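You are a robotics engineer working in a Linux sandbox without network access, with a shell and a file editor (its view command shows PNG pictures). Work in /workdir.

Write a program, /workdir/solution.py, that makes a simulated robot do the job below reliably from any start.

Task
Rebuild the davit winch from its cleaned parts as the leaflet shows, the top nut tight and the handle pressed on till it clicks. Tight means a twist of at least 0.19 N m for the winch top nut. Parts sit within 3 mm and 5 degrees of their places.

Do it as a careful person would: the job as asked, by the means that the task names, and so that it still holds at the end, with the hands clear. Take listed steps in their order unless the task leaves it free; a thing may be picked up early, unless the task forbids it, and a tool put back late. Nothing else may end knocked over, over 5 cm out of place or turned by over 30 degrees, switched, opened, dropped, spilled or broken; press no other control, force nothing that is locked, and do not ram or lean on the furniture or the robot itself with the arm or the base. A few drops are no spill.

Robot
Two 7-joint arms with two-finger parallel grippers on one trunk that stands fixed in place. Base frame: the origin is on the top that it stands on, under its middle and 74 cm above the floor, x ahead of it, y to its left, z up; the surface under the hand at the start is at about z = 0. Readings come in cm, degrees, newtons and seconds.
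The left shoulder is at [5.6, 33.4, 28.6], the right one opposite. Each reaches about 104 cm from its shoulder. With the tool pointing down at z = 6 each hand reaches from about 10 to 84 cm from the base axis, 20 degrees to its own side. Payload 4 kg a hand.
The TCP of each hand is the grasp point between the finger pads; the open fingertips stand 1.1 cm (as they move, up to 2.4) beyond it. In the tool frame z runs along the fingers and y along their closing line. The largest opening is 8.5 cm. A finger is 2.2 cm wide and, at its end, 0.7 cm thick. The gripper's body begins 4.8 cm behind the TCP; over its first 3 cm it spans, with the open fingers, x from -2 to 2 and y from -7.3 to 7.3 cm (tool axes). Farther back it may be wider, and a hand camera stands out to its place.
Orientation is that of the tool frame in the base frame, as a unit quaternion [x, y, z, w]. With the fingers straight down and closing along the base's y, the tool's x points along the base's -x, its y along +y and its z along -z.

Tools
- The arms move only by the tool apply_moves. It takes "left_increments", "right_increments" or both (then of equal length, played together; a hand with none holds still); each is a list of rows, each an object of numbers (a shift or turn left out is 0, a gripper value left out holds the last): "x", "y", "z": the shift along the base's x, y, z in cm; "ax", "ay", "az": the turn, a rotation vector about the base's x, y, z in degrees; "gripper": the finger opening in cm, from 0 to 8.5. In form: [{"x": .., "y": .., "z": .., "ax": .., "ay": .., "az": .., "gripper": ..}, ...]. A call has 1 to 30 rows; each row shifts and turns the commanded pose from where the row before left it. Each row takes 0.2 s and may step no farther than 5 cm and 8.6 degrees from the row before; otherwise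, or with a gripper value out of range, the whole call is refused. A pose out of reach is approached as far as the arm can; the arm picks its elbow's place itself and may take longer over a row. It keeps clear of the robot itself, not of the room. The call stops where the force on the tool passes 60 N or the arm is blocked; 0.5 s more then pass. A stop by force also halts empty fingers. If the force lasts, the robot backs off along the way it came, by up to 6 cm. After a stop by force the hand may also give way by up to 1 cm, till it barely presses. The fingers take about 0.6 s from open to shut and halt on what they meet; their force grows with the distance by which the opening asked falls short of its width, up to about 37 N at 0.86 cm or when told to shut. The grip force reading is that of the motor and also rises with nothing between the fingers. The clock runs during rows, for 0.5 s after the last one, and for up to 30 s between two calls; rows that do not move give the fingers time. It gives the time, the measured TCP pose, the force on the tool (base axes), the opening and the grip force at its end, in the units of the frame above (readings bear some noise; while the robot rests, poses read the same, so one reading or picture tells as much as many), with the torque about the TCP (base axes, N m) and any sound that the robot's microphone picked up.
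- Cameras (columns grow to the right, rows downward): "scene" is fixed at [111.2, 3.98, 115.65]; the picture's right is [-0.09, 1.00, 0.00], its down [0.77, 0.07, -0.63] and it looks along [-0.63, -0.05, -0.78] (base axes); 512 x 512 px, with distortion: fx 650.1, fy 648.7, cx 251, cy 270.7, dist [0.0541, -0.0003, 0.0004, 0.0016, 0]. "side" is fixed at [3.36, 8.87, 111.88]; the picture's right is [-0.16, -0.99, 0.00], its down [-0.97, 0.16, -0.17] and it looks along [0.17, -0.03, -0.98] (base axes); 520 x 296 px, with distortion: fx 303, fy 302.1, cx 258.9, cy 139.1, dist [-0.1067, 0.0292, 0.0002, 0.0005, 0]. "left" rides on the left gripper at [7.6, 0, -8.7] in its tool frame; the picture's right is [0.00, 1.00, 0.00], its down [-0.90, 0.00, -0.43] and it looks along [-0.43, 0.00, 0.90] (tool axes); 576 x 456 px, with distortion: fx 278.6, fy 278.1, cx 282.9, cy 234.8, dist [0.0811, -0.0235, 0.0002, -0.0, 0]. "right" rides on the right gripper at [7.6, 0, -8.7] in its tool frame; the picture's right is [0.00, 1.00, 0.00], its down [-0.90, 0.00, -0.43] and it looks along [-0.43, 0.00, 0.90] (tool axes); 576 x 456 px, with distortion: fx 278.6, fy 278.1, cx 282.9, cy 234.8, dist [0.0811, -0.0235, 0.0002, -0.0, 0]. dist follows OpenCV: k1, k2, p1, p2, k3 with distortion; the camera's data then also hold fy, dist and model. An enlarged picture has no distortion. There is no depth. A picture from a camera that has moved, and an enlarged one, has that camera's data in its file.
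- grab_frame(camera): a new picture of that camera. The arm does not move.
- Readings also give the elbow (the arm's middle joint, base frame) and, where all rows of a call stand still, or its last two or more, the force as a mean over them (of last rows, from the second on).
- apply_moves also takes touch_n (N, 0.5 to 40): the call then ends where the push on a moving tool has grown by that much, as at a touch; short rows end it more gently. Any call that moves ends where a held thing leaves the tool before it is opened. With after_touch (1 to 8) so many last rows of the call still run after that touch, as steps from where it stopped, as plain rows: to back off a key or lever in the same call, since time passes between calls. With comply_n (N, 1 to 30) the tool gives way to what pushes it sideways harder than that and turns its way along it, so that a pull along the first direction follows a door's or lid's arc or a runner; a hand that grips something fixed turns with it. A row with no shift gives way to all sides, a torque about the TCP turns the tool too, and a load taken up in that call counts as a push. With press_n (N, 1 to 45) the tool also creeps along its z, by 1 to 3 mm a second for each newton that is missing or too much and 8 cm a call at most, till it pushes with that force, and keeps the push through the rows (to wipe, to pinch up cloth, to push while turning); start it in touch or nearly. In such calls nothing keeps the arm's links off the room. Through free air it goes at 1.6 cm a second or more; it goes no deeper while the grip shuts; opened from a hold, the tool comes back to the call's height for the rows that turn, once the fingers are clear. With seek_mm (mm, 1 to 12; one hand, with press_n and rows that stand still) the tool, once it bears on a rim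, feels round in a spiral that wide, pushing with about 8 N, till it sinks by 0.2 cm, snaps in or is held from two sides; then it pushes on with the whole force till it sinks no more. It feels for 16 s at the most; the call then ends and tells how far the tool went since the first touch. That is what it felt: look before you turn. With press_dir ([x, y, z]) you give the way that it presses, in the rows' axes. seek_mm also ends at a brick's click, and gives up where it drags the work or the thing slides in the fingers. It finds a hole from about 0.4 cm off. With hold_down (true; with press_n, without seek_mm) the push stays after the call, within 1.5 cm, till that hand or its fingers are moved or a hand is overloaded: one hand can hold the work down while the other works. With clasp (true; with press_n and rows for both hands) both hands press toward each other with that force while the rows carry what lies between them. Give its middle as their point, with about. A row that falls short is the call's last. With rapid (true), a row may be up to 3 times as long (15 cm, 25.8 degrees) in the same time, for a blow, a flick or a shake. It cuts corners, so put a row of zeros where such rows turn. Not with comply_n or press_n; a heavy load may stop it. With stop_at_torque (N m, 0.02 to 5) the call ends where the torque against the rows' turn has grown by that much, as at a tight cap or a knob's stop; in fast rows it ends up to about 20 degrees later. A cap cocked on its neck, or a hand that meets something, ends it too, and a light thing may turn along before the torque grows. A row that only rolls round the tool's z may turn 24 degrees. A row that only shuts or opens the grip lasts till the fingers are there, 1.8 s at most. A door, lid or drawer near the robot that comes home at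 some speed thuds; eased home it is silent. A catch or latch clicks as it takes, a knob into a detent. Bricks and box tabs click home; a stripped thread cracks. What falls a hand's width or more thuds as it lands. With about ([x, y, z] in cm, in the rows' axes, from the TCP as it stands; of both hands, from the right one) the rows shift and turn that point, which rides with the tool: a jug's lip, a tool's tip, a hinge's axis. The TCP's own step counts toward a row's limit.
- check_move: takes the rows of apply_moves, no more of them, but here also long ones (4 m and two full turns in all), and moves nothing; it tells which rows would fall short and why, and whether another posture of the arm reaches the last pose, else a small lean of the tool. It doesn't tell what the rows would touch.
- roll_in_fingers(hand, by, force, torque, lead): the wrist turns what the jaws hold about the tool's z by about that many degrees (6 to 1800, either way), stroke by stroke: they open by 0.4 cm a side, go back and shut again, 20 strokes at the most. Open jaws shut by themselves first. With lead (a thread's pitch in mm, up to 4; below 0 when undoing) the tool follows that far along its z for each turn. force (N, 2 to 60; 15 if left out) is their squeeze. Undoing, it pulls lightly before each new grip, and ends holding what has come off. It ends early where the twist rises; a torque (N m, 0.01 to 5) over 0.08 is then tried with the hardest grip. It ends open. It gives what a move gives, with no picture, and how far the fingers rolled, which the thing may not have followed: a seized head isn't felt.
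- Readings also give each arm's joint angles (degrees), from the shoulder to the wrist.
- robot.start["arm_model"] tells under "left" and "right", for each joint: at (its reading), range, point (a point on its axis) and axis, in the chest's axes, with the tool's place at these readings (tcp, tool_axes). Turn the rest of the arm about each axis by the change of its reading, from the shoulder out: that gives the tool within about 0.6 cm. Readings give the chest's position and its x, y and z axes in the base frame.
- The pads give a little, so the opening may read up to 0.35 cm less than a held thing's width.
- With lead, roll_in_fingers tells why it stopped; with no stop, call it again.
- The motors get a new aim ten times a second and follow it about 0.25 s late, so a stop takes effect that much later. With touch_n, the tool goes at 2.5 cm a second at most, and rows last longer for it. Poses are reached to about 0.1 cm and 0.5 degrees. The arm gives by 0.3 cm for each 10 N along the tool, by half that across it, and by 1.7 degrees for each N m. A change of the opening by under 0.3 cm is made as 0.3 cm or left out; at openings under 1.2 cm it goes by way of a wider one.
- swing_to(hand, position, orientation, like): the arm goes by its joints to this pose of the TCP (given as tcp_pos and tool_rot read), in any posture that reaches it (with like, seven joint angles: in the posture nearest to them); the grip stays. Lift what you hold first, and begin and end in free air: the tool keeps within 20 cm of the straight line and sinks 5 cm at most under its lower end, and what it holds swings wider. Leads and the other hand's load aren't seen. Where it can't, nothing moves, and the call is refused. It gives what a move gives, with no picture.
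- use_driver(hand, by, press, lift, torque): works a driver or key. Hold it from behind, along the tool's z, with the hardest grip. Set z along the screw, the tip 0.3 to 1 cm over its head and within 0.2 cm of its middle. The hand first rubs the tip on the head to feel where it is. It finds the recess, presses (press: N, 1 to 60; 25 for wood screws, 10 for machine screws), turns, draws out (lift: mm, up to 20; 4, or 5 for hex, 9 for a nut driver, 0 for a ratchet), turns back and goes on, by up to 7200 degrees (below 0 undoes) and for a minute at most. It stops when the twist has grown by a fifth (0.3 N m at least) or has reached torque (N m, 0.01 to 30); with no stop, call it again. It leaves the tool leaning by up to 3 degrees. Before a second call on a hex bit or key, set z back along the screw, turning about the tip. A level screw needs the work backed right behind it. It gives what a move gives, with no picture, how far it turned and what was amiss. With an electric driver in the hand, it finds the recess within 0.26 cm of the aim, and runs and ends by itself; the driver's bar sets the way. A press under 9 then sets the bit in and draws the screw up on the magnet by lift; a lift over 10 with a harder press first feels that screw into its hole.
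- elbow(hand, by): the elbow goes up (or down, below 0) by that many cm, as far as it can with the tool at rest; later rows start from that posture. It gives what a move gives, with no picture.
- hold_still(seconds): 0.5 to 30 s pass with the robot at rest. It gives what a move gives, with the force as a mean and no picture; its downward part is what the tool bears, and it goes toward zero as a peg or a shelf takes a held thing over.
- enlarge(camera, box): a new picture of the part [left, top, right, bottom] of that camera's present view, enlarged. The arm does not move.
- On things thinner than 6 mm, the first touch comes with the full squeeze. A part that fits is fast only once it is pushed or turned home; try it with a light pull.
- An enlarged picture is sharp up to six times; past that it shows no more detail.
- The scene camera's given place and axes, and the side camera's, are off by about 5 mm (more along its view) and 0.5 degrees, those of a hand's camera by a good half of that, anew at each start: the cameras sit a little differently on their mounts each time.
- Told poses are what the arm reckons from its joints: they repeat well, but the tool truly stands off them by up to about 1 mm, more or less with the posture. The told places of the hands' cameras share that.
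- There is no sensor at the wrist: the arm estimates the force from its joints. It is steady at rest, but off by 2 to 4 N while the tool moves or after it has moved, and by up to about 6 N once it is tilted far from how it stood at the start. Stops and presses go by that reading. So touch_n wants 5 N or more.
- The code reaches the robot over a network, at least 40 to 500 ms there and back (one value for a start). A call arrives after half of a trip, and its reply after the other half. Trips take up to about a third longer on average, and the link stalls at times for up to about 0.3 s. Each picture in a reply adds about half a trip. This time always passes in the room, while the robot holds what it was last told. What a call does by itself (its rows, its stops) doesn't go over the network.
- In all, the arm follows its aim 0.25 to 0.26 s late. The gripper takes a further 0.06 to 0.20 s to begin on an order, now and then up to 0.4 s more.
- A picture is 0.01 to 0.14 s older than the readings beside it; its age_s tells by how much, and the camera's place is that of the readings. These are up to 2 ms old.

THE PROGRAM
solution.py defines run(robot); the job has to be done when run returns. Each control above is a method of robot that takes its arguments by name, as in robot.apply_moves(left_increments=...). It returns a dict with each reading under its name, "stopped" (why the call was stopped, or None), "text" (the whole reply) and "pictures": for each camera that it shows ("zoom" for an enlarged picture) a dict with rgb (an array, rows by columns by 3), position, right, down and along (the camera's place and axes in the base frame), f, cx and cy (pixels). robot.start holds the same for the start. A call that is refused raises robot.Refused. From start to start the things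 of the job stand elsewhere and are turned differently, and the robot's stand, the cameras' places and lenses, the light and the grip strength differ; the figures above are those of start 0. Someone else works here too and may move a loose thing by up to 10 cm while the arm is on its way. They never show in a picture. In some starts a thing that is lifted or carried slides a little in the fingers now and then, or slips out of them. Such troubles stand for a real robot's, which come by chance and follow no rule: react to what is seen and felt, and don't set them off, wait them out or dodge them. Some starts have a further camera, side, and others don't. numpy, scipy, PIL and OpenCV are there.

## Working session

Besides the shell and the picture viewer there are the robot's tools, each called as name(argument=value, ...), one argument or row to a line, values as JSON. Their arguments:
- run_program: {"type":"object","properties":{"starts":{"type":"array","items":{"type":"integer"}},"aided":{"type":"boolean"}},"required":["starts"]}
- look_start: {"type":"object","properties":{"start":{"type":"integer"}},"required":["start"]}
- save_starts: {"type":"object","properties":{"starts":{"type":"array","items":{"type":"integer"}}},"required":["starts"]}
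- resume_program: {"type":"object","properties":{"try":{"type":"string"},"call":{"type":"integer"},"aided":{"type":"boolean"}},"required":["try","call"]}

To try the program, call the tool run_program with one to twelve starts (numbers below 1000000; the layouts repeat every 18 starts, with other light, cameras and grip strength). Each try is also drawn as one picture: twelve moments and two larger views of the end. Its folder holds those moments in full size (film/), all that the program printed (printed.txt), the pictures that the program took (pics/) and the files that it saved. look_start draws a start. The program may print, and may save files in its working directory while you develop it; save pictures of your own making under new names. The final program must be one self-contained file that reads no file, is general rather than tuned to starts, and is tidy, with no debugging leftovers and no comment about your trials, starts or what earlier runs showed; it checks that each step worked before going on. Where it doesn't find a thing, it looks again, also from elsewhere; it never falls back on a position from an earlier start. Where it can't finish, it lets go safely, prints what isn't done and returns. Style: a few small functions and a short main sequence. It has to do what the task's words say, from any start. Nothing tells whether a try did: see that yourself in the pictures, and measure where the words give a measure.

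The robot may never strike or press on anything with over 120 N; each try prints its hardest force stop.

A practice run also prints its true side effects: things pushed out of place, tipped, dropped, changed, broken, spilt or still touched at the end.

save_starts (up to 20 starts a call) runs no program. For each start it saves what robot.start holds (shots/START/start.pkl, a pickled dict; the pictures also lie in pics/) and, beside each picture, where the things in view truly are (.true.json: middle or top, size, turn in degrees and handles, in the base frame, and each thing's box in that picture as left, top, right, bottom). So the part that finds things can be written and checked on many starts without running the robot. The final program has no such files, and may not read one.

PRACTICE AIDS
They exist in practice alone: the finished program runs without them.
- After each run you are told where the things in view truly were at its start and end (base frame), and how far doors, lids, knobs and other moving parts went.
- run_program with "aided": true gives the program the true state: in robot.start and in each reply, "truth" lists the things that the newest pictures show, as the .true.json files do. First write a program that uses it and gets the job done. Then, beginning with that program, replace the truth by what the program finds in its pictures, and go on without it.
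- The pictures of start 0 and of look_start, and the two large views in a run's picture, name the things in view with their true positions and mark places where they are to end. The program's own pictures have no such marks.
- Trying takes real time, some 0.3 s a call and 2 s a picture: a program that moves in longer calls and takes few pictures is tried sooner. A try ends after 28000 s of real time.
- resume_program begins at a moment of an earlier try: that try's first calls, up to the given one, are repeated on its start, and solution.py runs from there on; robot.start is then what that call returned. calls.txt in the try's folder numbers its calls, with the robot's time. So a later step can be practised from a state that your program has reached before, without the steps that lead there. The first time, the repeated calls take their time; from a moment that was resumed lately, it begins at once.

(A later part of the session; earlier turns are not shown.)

```bash
cd /workdir && ls && wc -l src/* dev/* && cat src/10_poses.py src/20_shapes.py
```

```text
__pycache__
dev
pics
runs
shots
solution.py
src
start0
tmp
   72 src/10_poses.py
  163 src/20_shapes.py
  102 src/30_views.py
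  150 src/40_arms.py
   51 dev/base0.py
    2 dev/build.sh
   97 dev/meas.py
   19 dev/rec.py
   18 dev/t_survey.py
  674 total
"""Rebuild the davit winch in the order of its leaflet.

Every part is found and measured by fitting its edges to pictures of the hand
cameras, which are first calibrated on the pedestal. Lengths are in cm, angles in
degrees and poses are 4 x 4 matrices. A part's origin is the foot of its bore.
"""
from dataclasses import dataclass

import cv2
import numpy as np
from numpy.linalg import inv, norm
from scipy.optimize import least_squares
from scipy.spatial.transform import Rotation


class Trouble(Exception):
    """A step did not work out."""


# ---------------------------------------------------------------- poses

def shift(x=0.0, y=0.0, z=0.0):
    pose = np.eye(4)
    pose[:3, 3] = x, y, z
    return pose


def turn(x=0.0, y=0.0, z=0.0):
    """The turn by a rotation vector."""
    pose = np.eye(4)
    pose[:3, :3] = cv2.Rodrigues(np.radians([x, y, z]))[0]
    return pose


def apply(pose, points):
    return np.asarray(points, float) @ pose[:3, :3].T + pose[:3, 3]


def difference(start, end):
    """The shift and the rotation vector that lead from one pose to another."""
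    spin = Rotation.from_matrix(end[:3, :3] @ start[:3, :3].T).as_rotvec(degrees=True)
    return np.r_[end[:3, 3] - start[:3, 3], spin]


def nudge(pose, step):
    """The pose after a shift and a turn about its own origin, both in base axes."""
    moved = turn(*step[3:]) @ pose
    moved[:3, 3] = pose[:3, 3] + step[:3]
    return moved


def at_height(pose, z):
    return shift(z=z - pose[2, 3]) @ pose


def lean_of(pose):
    return np.degrees(np.arccos(np.clip(pose[2, 2], -1, 1)))


def yaw_of(pose):
    return np.degrees(np.arctan2(-pose[0, 1], pose[1, 1]))


def wrap(angle):
    return (angle + 180) % 360 - 180


def pointing(yaw, tilt):
    """The tool pointing down, its body tilted toward yaw with the camera uppermost."""
    return turn(z=yaw) @ turn(y=tilt + 180)


# ---------------------------------------------------------------- shapes

def circle(radius, z, at=(0, 0), sides=48):
    angles = np.arange(sides) * 2 * np.pi / sides
    return np.c_[at[0] + radius * np.cos(angles), at[1] + radius * np.sin(angles), np.full(sides, z)]


def polar(radius, angle):
    return radius * np.array([np.cos(np.radians(angle)), np.sin(np.radians(angle))])


def rod(*profile, at=(0, 0), sides=48):
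    """A turned body from (radius, z) pairs, as convex solids given by two outlines each."""
    loops = [circle(radius, z, at, sides) for radius, z in profile]
    return list(zip(loops, loops[1:]))


def slab(outline, low, high, pose=np.eye(4)):
    return [tuple(apply(pose, [(x, y, z) for x, y in outline]) for z in (low, high))]


def box(xs, ys, zs, pose=np.eye(4)):
    (x0, x1), (y0, y1) = sorted(xs), sorted(ys)
    return slab([(x0, y0), (x1, y0), (x1, y1), (x0, y1)], *zs, pose)


def beads(starts, ends, spacing):
    """Evenly spread points on segments, with their directions and segment numbers."""
    lengths = norm(ends - starts, axis=1)
    marks = np.r_[0, np.cumsum(lengths)]
    count = max(10, int(marks[-1] / spacing))
    along = (np.arange(count) + 0.5) * marks[-1] / count
    index = np.searchsorted(marks, along) - 1
    directions = (ends - starts)[index] / lengths[index, None]
    return starts[index] + directions * (along - marks[index])[:, None], directions, index


class Shape:
    """Convex solids with bores, and the edges that they show to a camera.

    A bore is (x, y, radius). Marks are further closed outlines to look for, and
    faint ones are those that show only here and there, like the tips of teeth.
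    """

    def __init__(self, solids, bores=(), marks=(), faint=(), plain=False, spacing=0.14):
        self.solids, self.bores = solids, bores
        self.corners = np.vstack([loop for solid in solids for loop in solid])
        self.size = np.ptp(self.corners, axis=0)
        loops = [(loop, 1.0) for loop in marks] + [(loop, 0.5) for loop in faint]
        planes, edges = [], []
        for low, high in solids:
            sides = np.cross(np.roll(low, -1, 0) - low, high - low)
            normals = np.vstack([sides / norm(sides, axis=1)[:, None], (0, 0, -1), (0, 0, 1)])
            planes.append(np.c_[normals, -(normals * np.vstack([low, low[0], high[0]])).sum(1)])
            points, directions, index = beads(low, high, spacing)
            edges.append((points, directions, normals[index], normals[(index - 1) % len(low)], 0.7))
            for loop, weight in ((high, 1.0), (low, 0.5)):
                if not plain and not any(loop is known for known, _ in loops):
                    loops.append((loop, weight))
        for loop, weight in loops:
            points, directions, _ = beads(loop, np.roll(loop, -1, 0), spacing)
            edges.append((points, directions, directions, -directions, weight))
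        self.planes = np.vstack(planes)
        self.firsts = np.cumsum([0] + [len(group) for group in planes[:-1]])
        self.points, self.directions, *self.faces = (np.vstack([e[i] for e in edges]) for i in range(4))
        self.weights = np.concatenate([np.full(len(e[0]), e[4]) for e in edges])
        self.sharp = (self.faces[0] * self.faces[1]).sum(1) < 0.8

    def hides(self, points, eye):
        """Which points the shape hides from the eye, all in its own frame."""
        rays = eye - points
        gap = -(points @ self.planes[:, :3].T + self.planes[:, 3] + 0.012)
        slope = rays @ self.planes[:, :3].T
        reach = gap / np.where(abs(slope) < 1e-9, 1e-9, slope)
        enter = np.maximum.reduceat(np.where(slope < 0, reach, 0), self.firsts, axis=1).clip(0, 1)
        leave = np.minimum.reduceat(np.where(slope >= 0, reach, 1), self.firsts, axis=1).clip(0, 1)
        hit = enter < leave
        ends = [points[:, None, :2] + t[..., None] * rays[:, None, :2] for t in (enter, leave)]
        for x, y, radius in self.bores:
            hit &= np.maximum(*(norm(end - (x, y), axis=2) for end in ends)) > radius + 0.01
        return hit.any(1)

    def edges(self, eye):
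        """The edge points seen from the eye, with their directions and weights."""
        facing = [((eye - self.points) * face).sum(1) > 0 for face in self.faces]
        index = np.flatnonzero(self.sharp | (facing[0] != facing[1]))
        index = index[~self.hides(self.points[index], eye)]
        return self.points[index], self.directions[index], self.weights[index]


def tube(radius, height, bore, mouth=None):
    mouth = mouth or bore
    rims = [circle(mouth, height)] + ([circle(bore, height + bore - mouth)] if mouth > bore + 0.07 else [])
    return Shape(rod((radius, 0), (radius, height)), [(0, 0, mouth)], rims, [circle(bore, 0)])


def gear(tips, roots, height, bore):
    middle = (tips + roots) / 2 + 0.04
    teeth = [circle(tips, height), circle(roots, height), circle(middle, 0), circle(bore, 0)]
    return Shape(rod((middle, 0), (middle, height)), [(0, 0, bore)], [circle(bore, height)] * 2, teeth, True)


PIN_RING = 3.25
PAWL_SEATS = [turn(z=48 + 120 * k) @ shift(3.39, 0, 0.4) @ turn(z=102.3) for k in range(3)]


def pedestal_shape():
    solids = box((-7.5, 7.5), (-7.5, 7.5), (0, 0.83))
    solids += rod((6.17, 0.83), (6.17, 1.37)) + rod((5.46, 1.37), (5.46, 1.97))
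    solids += rod((1.2, 1.97), (1.2, 12.33), (1.06, 12.48)) + rod((0.9, 12.48), (0.9, 14.15), (0.78, 14.3))
    solids += rod((0.655, 14.3), (0.655, 15.65), (0.524, 15.8), sides=8)
    for k in range(3):
        solids += rod((0.4, 1.97), (0.4, 4.12), (0.27, 4.27), at=polar(PIN_RING, 120 * k), sides=24)
    bolts = [circle(0.255, 1.62, polar(5.865, 30 + 60 * k)) for k in range(6)]
    return Shape(solids, marks=bolts, spacing=0.25)


def carrier_shape():
    solids = rod((4.49, 0), (4.49, 0.4)) + rod((1.76, 0.4), (1.76, 1.85))
    for seat in PAWL_SEATS:
        solids += rod((0.25, 0.4), (0.25, 1.45), (0.12, 1.6), at=seat[:2, 3], sides=16)
        solids += [rib for side in (1, -1) for rib in box((0.74, 1.57), (0.58 * side, 0.76 * side), (0, 0.39), seat)]
    holes = [(*polar(PIN_RING, 120 * k), 0.44) for k in range(3)]
    rims = [circle(1.34, 1.85), circle(1.24, 1.75)] + [circle(r, 0.4, (x, y)) for x, y, r in holes] * 2
    return Shape(solids, [(0, 0, 1.34)] + holes, rims, spacing=0.2)


def pawl_shape():
    outline = [(1.85, 0.275)] + [polar(0.575, angle) for angle in np.linspace(80, 280, 17)] + [(1.85, -0.275)]
    return Shape(slab(outline, 0, 1.4), [(0, 0, 0.283)], [circle(0.283, 1.4)] * 2, [circle(0.283, 0)], spacing=0.1)


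def drum_shape():
    solids = rod((5.3, 0), (5.3, 3.2), (4.9, 4.3), (2.4, 5.6), (2.4, 9.3), (2.92, 9.7), (2.92, 10.3), (2.75, 10.46))
    marks = [circle(1.81, 10.46), circle(2.75, 10.46), circle(2.92, 10.3)]
    return Shape(solids, [(0, 0, 1.81)], marks, [circle(5.3, 0), circle(5.2, 3.6)], True, 0.25)


def handle_shape():
    solids = rod((1.29, 0), (1.29, 1.73)) + slab([(1, -0.8), (14, -0.61), (14, 0.61), (1, 0.8)], 0.6, 1.4)
    solids += rod((1.28, 0.3), (1.28, 1.5), at=(15, 0)) + rod((1.22, 1.5), (1.25, 6.8), (0.95, 7.4), at=(15, 0))
    return Shape(solids, [(0, 0, 0.66)], [circle(0.675, 1.76, sides=8)] * 2, spacing=0.2)


def finger_reach(opening):
    """How far the fingertips stand beyond the TCP."""
    return np.sqrt(5.7 ** 2 - (opening / 2 - 0.6) ** 2) - 3.3


def finger_boxes(opening):
    half, tip = opening / 2, finger_reach(opening)
    links = [(1.1, 0, 0.7, 3.75, 0), (0.75, 0.7, 1.35, 4, 0.6), (1.45, 0, 3.2, 5.6, 3.75), (2, 0, 3.9, 7.5, 5.2)]
    return [((-x, x), (side * (half + inner), side * min(half + outer, 7.3)), (tip - back, tip - front))
            for x, inner, outer, back, front in links for side in (1, -1)]


HAND_BOXES = [((-2, 2), (-7.3, 7.3), (-9.8, -4.8)), ((-3.8, 3.8), (-4.6, 4.6), (-14, -9.8)),
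              ((-4.6, 4.6), (-4.6, 4.6), (-30, -14)), ((-5.8, -3.2), (-1.7, 1.7), (-12, -8.2)),
              ((6.4, 10.3), (-2, 2), (-12.3, -8.2)), ((3.7, 7), (-1, 1), (-13, -10)),
              ((3.7, 8), (-4.6, 4.6), (-17, -13.8))]
PEDESTAL = pedestal_shape()
```

```bash
cd /workdir && cat src/30_views.py src/40_arms.py dev/build.sh dev/rec.py dev/t_survey.py tmp/grid.py tmp/tr.py
```

```text
# ---------------------------------------------------------------- pictures

class View:
    """An enlarged picture of a hand camera, with what stands in its way."""

    def __init__(self, arm, picture):
        self.arm, self.tool, self.opening = arm, arm.pose, arm.opening
        self.image = cv2.GaussianBlur(picture["rgb"].astype(np.float32), (0, 0), 0.8)
        self.focal, self.centre = picture["f"], np.array([picture["cx"], picture["cy"]])
        self.told = shift(*picture["position"])
        axes = np.array([picture["right"], picture["down"], picture["along"]])
        self.told[:3, :3] = Rotation.from_matrix(axes.T).as_matrix()
        fingers = Shape([solid for spans in finger_boxes(self.opening) for solid in box(*spans)], spacing=5)
        self.screens = [(fingers, self.tool)]

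    @property
    def camera(self):
        return self.told @ self.arm.mount

    @property
    def eye(self):
        return self.camera[:3, 3]

    def project(self, points):
        local = apply(inv(self.camera), points)
        return local[..., :2] / local[..., 2:] * self.focal + self.centre

    def shows(self, points):
        pixels = self.project(points)
        seen = (pixels > 3).all(1) & (pixels < np.array(self.image.shape[1::-1]) - 4).all(1)
        for shape, pose in self.screens:
            seen &= ~shape.hides(apply(inv(pose), points), apply(inv(pose), self.eye))
        return seen

    def sample(self, pixels):
        return cv2.remap(self.image, pixels.astype(np.float32), None, cv2.INTER_LINEAR, borderMode=cv2.BORDER_REPLICATE)

    def pixel(self, point):
        """The size of a pixel at that point."""
        return apply(inv(self.camera), point)[2] / self.focal

    def edges_near(self, points, directions, spread):
        """Across each projected edge: its normal, the nearest step in colour, and how clear that is."""
        pixels = self.project(points)
        along = self.project(points + 0.01 * directions) - pixels
        along /= norm(along, axis=1)[:, None] + 1e-9
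        across = along[:, ::-1] * (1, -1)
        offsets = np.arange(-np.ceil(3 * spread) - 2, np.ceil(3 * spread) + 2.1, 0.5)
        line = pixels[:, None] + offsets[:, None] * across[:, None]
        colours = sum(self.sample(line + k * along[:, None]) for k in (-1.5, 0, 1.5)) / 3
        steps = norm(colours[:, 4:] - colours[:, :-4], axis=2)
        before, step, after = steps[:, :-2], steps[:, 1:-1], steps[:, 2:]
        peak = (step > before) & (step >= after)
        places = offsets[3:-3] + 0.25 * peak * (before - after) / np.minimum(before + after - 2 * step, -1e-6)
        floor = 5 + 0.06 * colours[:, 3:-3].mean(2)
        clear = peak * step ** 2 / (step ** 2 + floor ** 2) * np.exp(-0.5 * (places / spread) ** 2)
        best = np.arange(len(points)), clear.argmax(1)
        return across, pixels + across * places[best][:, None], clear[best]


def visible_edges(view, shape, pose):
    """The shape's edges in the picture, in its own frame, and their share of all its edges."""
    points, directions, weights = shape.edges(apply(inv(pose), view.eye))
    seen = view.shows(apply(pose, points))
    return points[seen], directions[seen], weights[seen], weights[seen].sum() / weights.sum()


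def support(view, shape, pose):
    """How well the picture bears out the shape's edges at this pose, from 0 to 1."""
    points, directions, weights, share = visible_edges(view, shape, pose)
    if share < 0.1:
        return 0.0
    spread = max(1.0, 0.025 / view.pixel(pose[:3, 3]))
    clear = view.edges_near(apply(pose, points), directions @ pose[:3, :3].T, spread)[2]
    return np.average(clear, weights=weights) * min(1, share / 0.4)


def fit(view, shape, guess, slack, reach=0.15):
    """The pose that lays the shape's edges on the picture's.

    Slack tells how far each of the six coordinates may be off, and reach how far
    from the guess the edges are looked for.
    """
    pose, slack = guess, np.array(slack, float)
    widest = max(2.0, reach / view.pixel(guess[:3, 3]))
    for number, spread in enumerate(np.geomspace(widest, 1.0, 7)):
        if number % 3 == 0:
            points, directions, weights, share = visible_edges(view, shape, pose)
        if share < 0.1:
            break
        across, targets, clear = view.edges_near(apply(pose, points), directions @ pose[:3, :3].T, spread)
        for _ in range(3):
            misses = [((view.project(apply(nudge(pose, step), points)) - targets) * across).sum(1)
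                      for step in np.vstack([np.zeros(6), 1e-3 * np.eye(6)])]
            slopes = (np.array(misses[1:]) - misses[0]) / 1e-3
            trust = weights * clear / (spread ** 2 + 4 * misses[0] ** 2)
            normal = (slopes * trust) @ slopes.T + np.diag(slack ** -2)
            pull = (slopes * trust) @ misses[0] + difference(guess, pose) / slack ** 2
            pose = nudge(pose, -np.linalg.solve(normal, pull))
    return pose


# ---------------------------------------------------------------- arms

CAMERA = np.array([7.6, 0, -8.7])
CAMERA_AXES = np.array([[0, 1, 0], [-0.903, 0, -0.43], [-0.43, 0, 0.903]])
CARRY = 22.0


class Arm:
    """One arm with its gripper and camera."""

    def __init__(self, robot, name):
        self.robot, self.name, self.side = robot, name, 1 if name == "left" else -1
        model = robot.start["arm_model"][name]
        joints = np.array(model["point"]) + robot.start["chest position"]
        self.shoulder = np.r_[joints[0, :2], joints[1, 2]]
        self.links = norm(joints[3] - joints[1]), norm(joints[5] - joints[3])
        self.wrist = norm(np.subtract(model["tcp"], model["point"][5]))
        self.lens = robot.start["pictures"][name]
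        self.mount = np.eye(4)
        self.read(robot.start)
        self.aim = self.pose

    def read(self, reply):
        self.reply = reply
        self.pose = shift(*reply[self.name + "_tcp_pos"])
        self.pose[:3, :3] = Rotation.from_quat(reply[self.name + "_tool_rot"]).as_matrix()
        self.opening = reply[self.name + "_opening"]
        self.force = np.array(reply[self.name + "_contact_force"])
        self.joints = np.array(reply[self.name + "_joint angles"])

    def posture(self, *tools):
        """The strain of the easiest elbow place for all these tool poses, and the first one's joints."""
        upper, fore = self.links
        swivels = np.radians(np.arange(-60, 61, 15))[:, None]
        strain, sets = abs(swivels[:, 0]) * 0.5, []
        for tool in tools:
            span = tool[:3, 3] - self.wrist * tool[:3, 2] - self.shoulder
            length = norm(span)
            if not upper - fore < length < upper + fore:
                return np.inf, None
            bend = np.degrees(np.arccos((length ** 2 - upper ** 2 - fore ** 2) / (2 * upper * fore)))
            rise = np.arccos((upper ** 2 + length ** 2 - fore ** 2) / (2 * upper * length))
            ahead = span / length
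            up = np.array([0, 0, 1]) - ahead[2] * ahead + (1e-6, 0, 0)
            out = (np.cos(swivels) * up + np.sin(swivels) * np.cross(up, ahead)) / norm(up)
            axis, bone = np.cross(out, ahead), np.cos(rise) * ahead + np.sin(rise) * out
            frame = np.stack([np.cross(axis, bone), axis, bone], axis=2)
            hand = (frame @ turn(y=bend)[:3, :3]).transpose(0, 2, 1) @ (tool @ turn(z=180))[:3, :3]
            joints = np.c_[euler(frame, 2, 90), np.full(len(frame), bend), euler(hand, 0, 125)]
            joints *= (-self.side, 1, self.side, 1, self.side, 1, self.side)
            room = np.array([175, 126, 175, 145, 175, 117, 175]) - abs(joints)
            room[:, 3] = 2 * np.minimum(room[:, 3], bend - 15)
            jump = abs(joints - sets[0]).max(1) if sets else 0
            strain = strain + (np.maximum(0, 1 - room / 30) ** 2).sum(1) * 2 + np.maximum(0, 1 - abs(joints[:, 5]) / 25)
            strain[(room.min(1) < 4) | (jump > 150)] = np.inf
            sets.append(joints)
        return strain.min(), sets[0][strain.argmin()]

    def rows(self, poses, step):
        rows, start = [], self.aim
        for pose in poses:
            way = difference(start, pose)
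            count = int(max(norm(way[:3]) / step, norm(way[3:]) / 8.4)) + 1
            rows += [dict(zip(("x", "y", "z", "ax", "ay", "az"), (way / count).tolist()))] * count
            start = pose
        return rows

    def move(self, *poses, step=4.5, opening=None, **options):
        """Go straight through the poses; tell whether the last one was reached."""
        rows = self.rows(poses, step)
        if opening is not None:
            rows[0] = dict(rows[0], gripper=opening)
        for first in range(0, len(rows), 30):
            self.read(self.robot.apply_moves(**{self.name + "_increments": rows[first:first + 30]}, **options))
            if self.reply["stopped"]:
                break
        miss = difference(self.pose, poses[-1])
        there = not self.reply["stopped"] and norm(miss[:3]) < 0.5 and norm(miss[3:]) < 2
        self.aim = poses[-1] if there else self.pose
        return there

    def grip(self, opening):
        self.read(self.robot.apply_moves(**{self.name + "_increments": [{"gripper": opening}]}))

    def wound_yaw(self, tool, last_joint):
        """The tool's yaw, counted in the turn that this angle of the last joint stands for."""
        span = tool[:2, 3] - self.wrist * tool[:2, 2] - self.shoulder[:2]
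        rough = np.degrees(np.arctan2(span[1], span[0])) + self.side * (180 - last_joint)
        return rough + wrap(yaw_of(tool) - rough)

    def route(self, goal, joints):
        """Poses from here to the goal: up, across with the tool righted for long turns, and down."""
        yaws = self.wound_yaw(self.aim, self.joints[6]), self.wound_yaw(goal, joints[6])
        tilts = [np.degrees(np.arctan2(tool[2, 0], -tool[2, 2])) for tool in (self.aim, goal)]
        start, end = (at_height(tool, max(tool[2, 3], CARRY)) for tool in (self.aim, goal))
        swing, way = yaws[1] - yaws[0], (end - start)[:3, 3]
        if abs(swing) < 50:
            return [start, end, goal]
        count = int(max(abs(swing) / 8.2, norm(way) / 4.4)) + 1
        places = [shift(*(start[:3, 3] + way * t)) @ pointing(yaws[0] + swing * t, 0) for t in np.linspace(0, 1, count + 1)]
        return [start, *places[0 if abs(tilts[0]) > 5 else 1:], end, goal]

    def travel(self, goal, *onward, opening=None):
        """Go to a pose above the work, in a posture from which the onward poses can be reached."""
        strain, joints = self.posture(goal, *onward)
        if strain == np.inf:
            raise Trouble("a pose is out of reach")
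        if self.move(*self.route(goal, joints), opening=opening) and self.can_follow(*onward):
            return
        self.move(at_height(self.aim, max(self.aim[2, 3], CARRY + 6)))
        high = at_height(goal, max(goal[2, 3], CARRY + 6))
        try:
            self.read(self.robot.swing_to(hand=self.name, position=high[:3, 3].tolist(), like=joints.tolist(),
                                          orientation=Rotation.from_matrix(high[:3, :3]).as_quat().tolist()))
        except self.robot.Refused:
            raise Trouble("the arm cannot swing there") from None
        self.aim = self.pose
        if not (self.move(goal, opening=opening) and self.can_follow(*onward)):
            raise Trouble("the arm does not get there")

    def can_follow(self, *poses):
        return not poses or "fall short" not in self.robot.check_move(
            **{self.name + "_increments": self.rows(poses, 30)})["text"]

    def look(self, point, width):
        """An enlarged picture of about that width around the point."""
        x, y, depth = CAMERA_AXES @ (apply(inv(self.pose), point) - CAMERA)
        lens, ray = self.lens, np.array([x, y]) / depth
        stretch = 1 + lens["dist"][0] * (ray @ ray) + lens["dist"][1] * (ray @ ray) ** 2
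        size = np.array(lens["rgb"].shape[1::-1], float)
        half = size / 2 * np.clip(width / depth * lens["f"] / size[0], 1 / 6, 1)
        middle = np.clip(ray * stretch * lens["f"] + (lens["cx"], lens["cy"]), half, size - half)
        reply = self.robot.enlarge(camera=self.name, box=[*(middle - half).tolist(), *(middle + half).tolist()])
        return View(self, reply["pictures"]["zoom"])


def euler(frames, which, limit):
    """Angles about z, y and z, on the branch that keeps one of them within the limit."""
    angles = np.degrees(np.c_[np.arctan2(frames[:, 1, 2], frames[:, 0, 2]), np.arccos(frames[:, 2, 2].clip(-1, 1)),
                              np.arctan2(frames[:, 2, 1], -frames[:, 2, 0])])
    return np.where(abs(angles[:, [which]]) > limit, wrap(angles * (1, -1, 1) + (180, 0, 180)), angles)


def viewpoint(point, distance, yaw, tilt, inward=5):
    """The tool pose that shows the point at that distance, so many degrees inward of the tool's z."""
    tool = pointing(yaw, tilt)
    ray = np.array([-np.sin(np.radians(inward)), 0, np.cos(np.radians(inward))])
    return shift(*(point - tool[:3, :3] @ (CAMERA + distance * ray))) @ tool


#!/bin/bash
cd /workdir; cat src/*.py "$@" > solution.py; python3 -m py_compile solution.py

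# ---- development recorder
import pickle as _pk, time as _tm
class Rec:
    def __init__(s, robot):
        s._r, s.start, s.Refused, s.log = robot, robot.start, robot.Refused, []
        s._f = open('rec.pkl', 'wb'); s._put('start', {}, robot.start)
    def _put(s, name, kw, out):
        o = dict(out)
        if 'pictures' in o:
            o['pictures'] = {k: dict(v, rgb=cv2.imencode('.png', v['rgb'])[1]) for k, v in o['pictures'].items()}
        _pk.dump((name, kw, o), s._f); s._f.flush()
    def __getattr__(s, name):
        def call(**kw):
            try: out = getattr(s._r, name)(**kw)
            except s.Refused as e:
                s._put(name, kw, {'refused': str(e)}); raise
            s._put(name, kw, out); return out
        return call
def run(robot):
    robot = Rec(robot); t0 = _tm.time()
    L, Rt = Arm(robot, 'left'), Arm(robot, 'right')
    tr = robot.start['truth']
    ped = [t for t in tr if t['name'] == 'winch pedestal']
    c = np.array(ped[0]['centre'][:2] if ped else np.array([t for t in tr if t['name'] == 'winch top plate'][0]['centre'][:2]) + (-10, 32))
    def shot(arm, P, d, yaw, tilt, w, inward=5):
        arm.travel(viewpoint(np.array(P), d, yaw, tilt, inward)); arm.look(P, w)
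    L.travel(shift(38, 50, 32) @ pointing(170, 0))
    for arm in (Rt, L):
        s = arm.side
        shot(arm, [*(c + (10, 0)), 1], 40, 180 * s, 5, 41)
        for yaw, tilt in ((90, 30), (180, 0), (270, 0)):
            shot(arm, [*c, 6], 29, yaw * s, tilt, 21, 22)
        shot(arm, [*(c + (-15, 0)), 1], 40, 180 * s, -10, 41)
        shot(arm, [*(c + (-15, 31 * s)), 1], 40, 180 * s, -10, 41)
        shot(arm, [*(c + (10, 31 * s)), 1], 40, 180 * s, 5, 41)
    print('real', round(_tm.time() - t0), 'clock', _tm.strftime('%H:%M:%S'))
import sys,glob
from PIL import Image, ImageDraw
# usage: grid.py out cols rot scale files...
out,cols,rot,sc=sys.argv[1],int(sys.argv[2]),int(sys.argv[3]),float(sys.argv[4]); fs=sys.argv[5:]
ims=[Image.open(f).convert('RGB').rotate(rot,expand=True) for f in fs]
ims=[i.resize((int(i.width*sc),int(i.height*sc)),Image.LANCZOS) for i in ims]
w=max(i.width for i in ims);h=max(i.height for i in ims)
W=Image.new('RGB',(w*cols,h*((len(ims)+cols-1)//cols)))
for i,im in enumerate(ims):
    ImageDraw.Draw(im).text((3,3),fs[i].split('/')[-1][:-4],fill=(255,255,0))
    W.paste(im,((i%cols)*w,(i//cols)*h))
W.save(out)
import json,glob
def truth(s):
    T={}
    for f in glob.glob(f'shots/{s}/pics/*.true.json'):
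        for t in json.load(open(f))['things']:
            T[(t['name'],tuple(t.get('centre',t.get('top'))))]=t
    return [T[k] for k in sorted(T)]
if __name__=='__main__':
  for s in range(18):
    T=truth(s)
    print(s,len(T),'; '.join(f"{t['name'].replace('winch ','').replace(' ','_')} {t['centre'][0]},{t['centre'][1]},{t['centre'][2]} y{t['yaw']:.0f}"+(f" TILT{t['tilt']}" if t['tilt'] else '') for t in T))
  print(set((t['name'],tuple(t['size'])) for s in range(18) for t in truth(s)))
```

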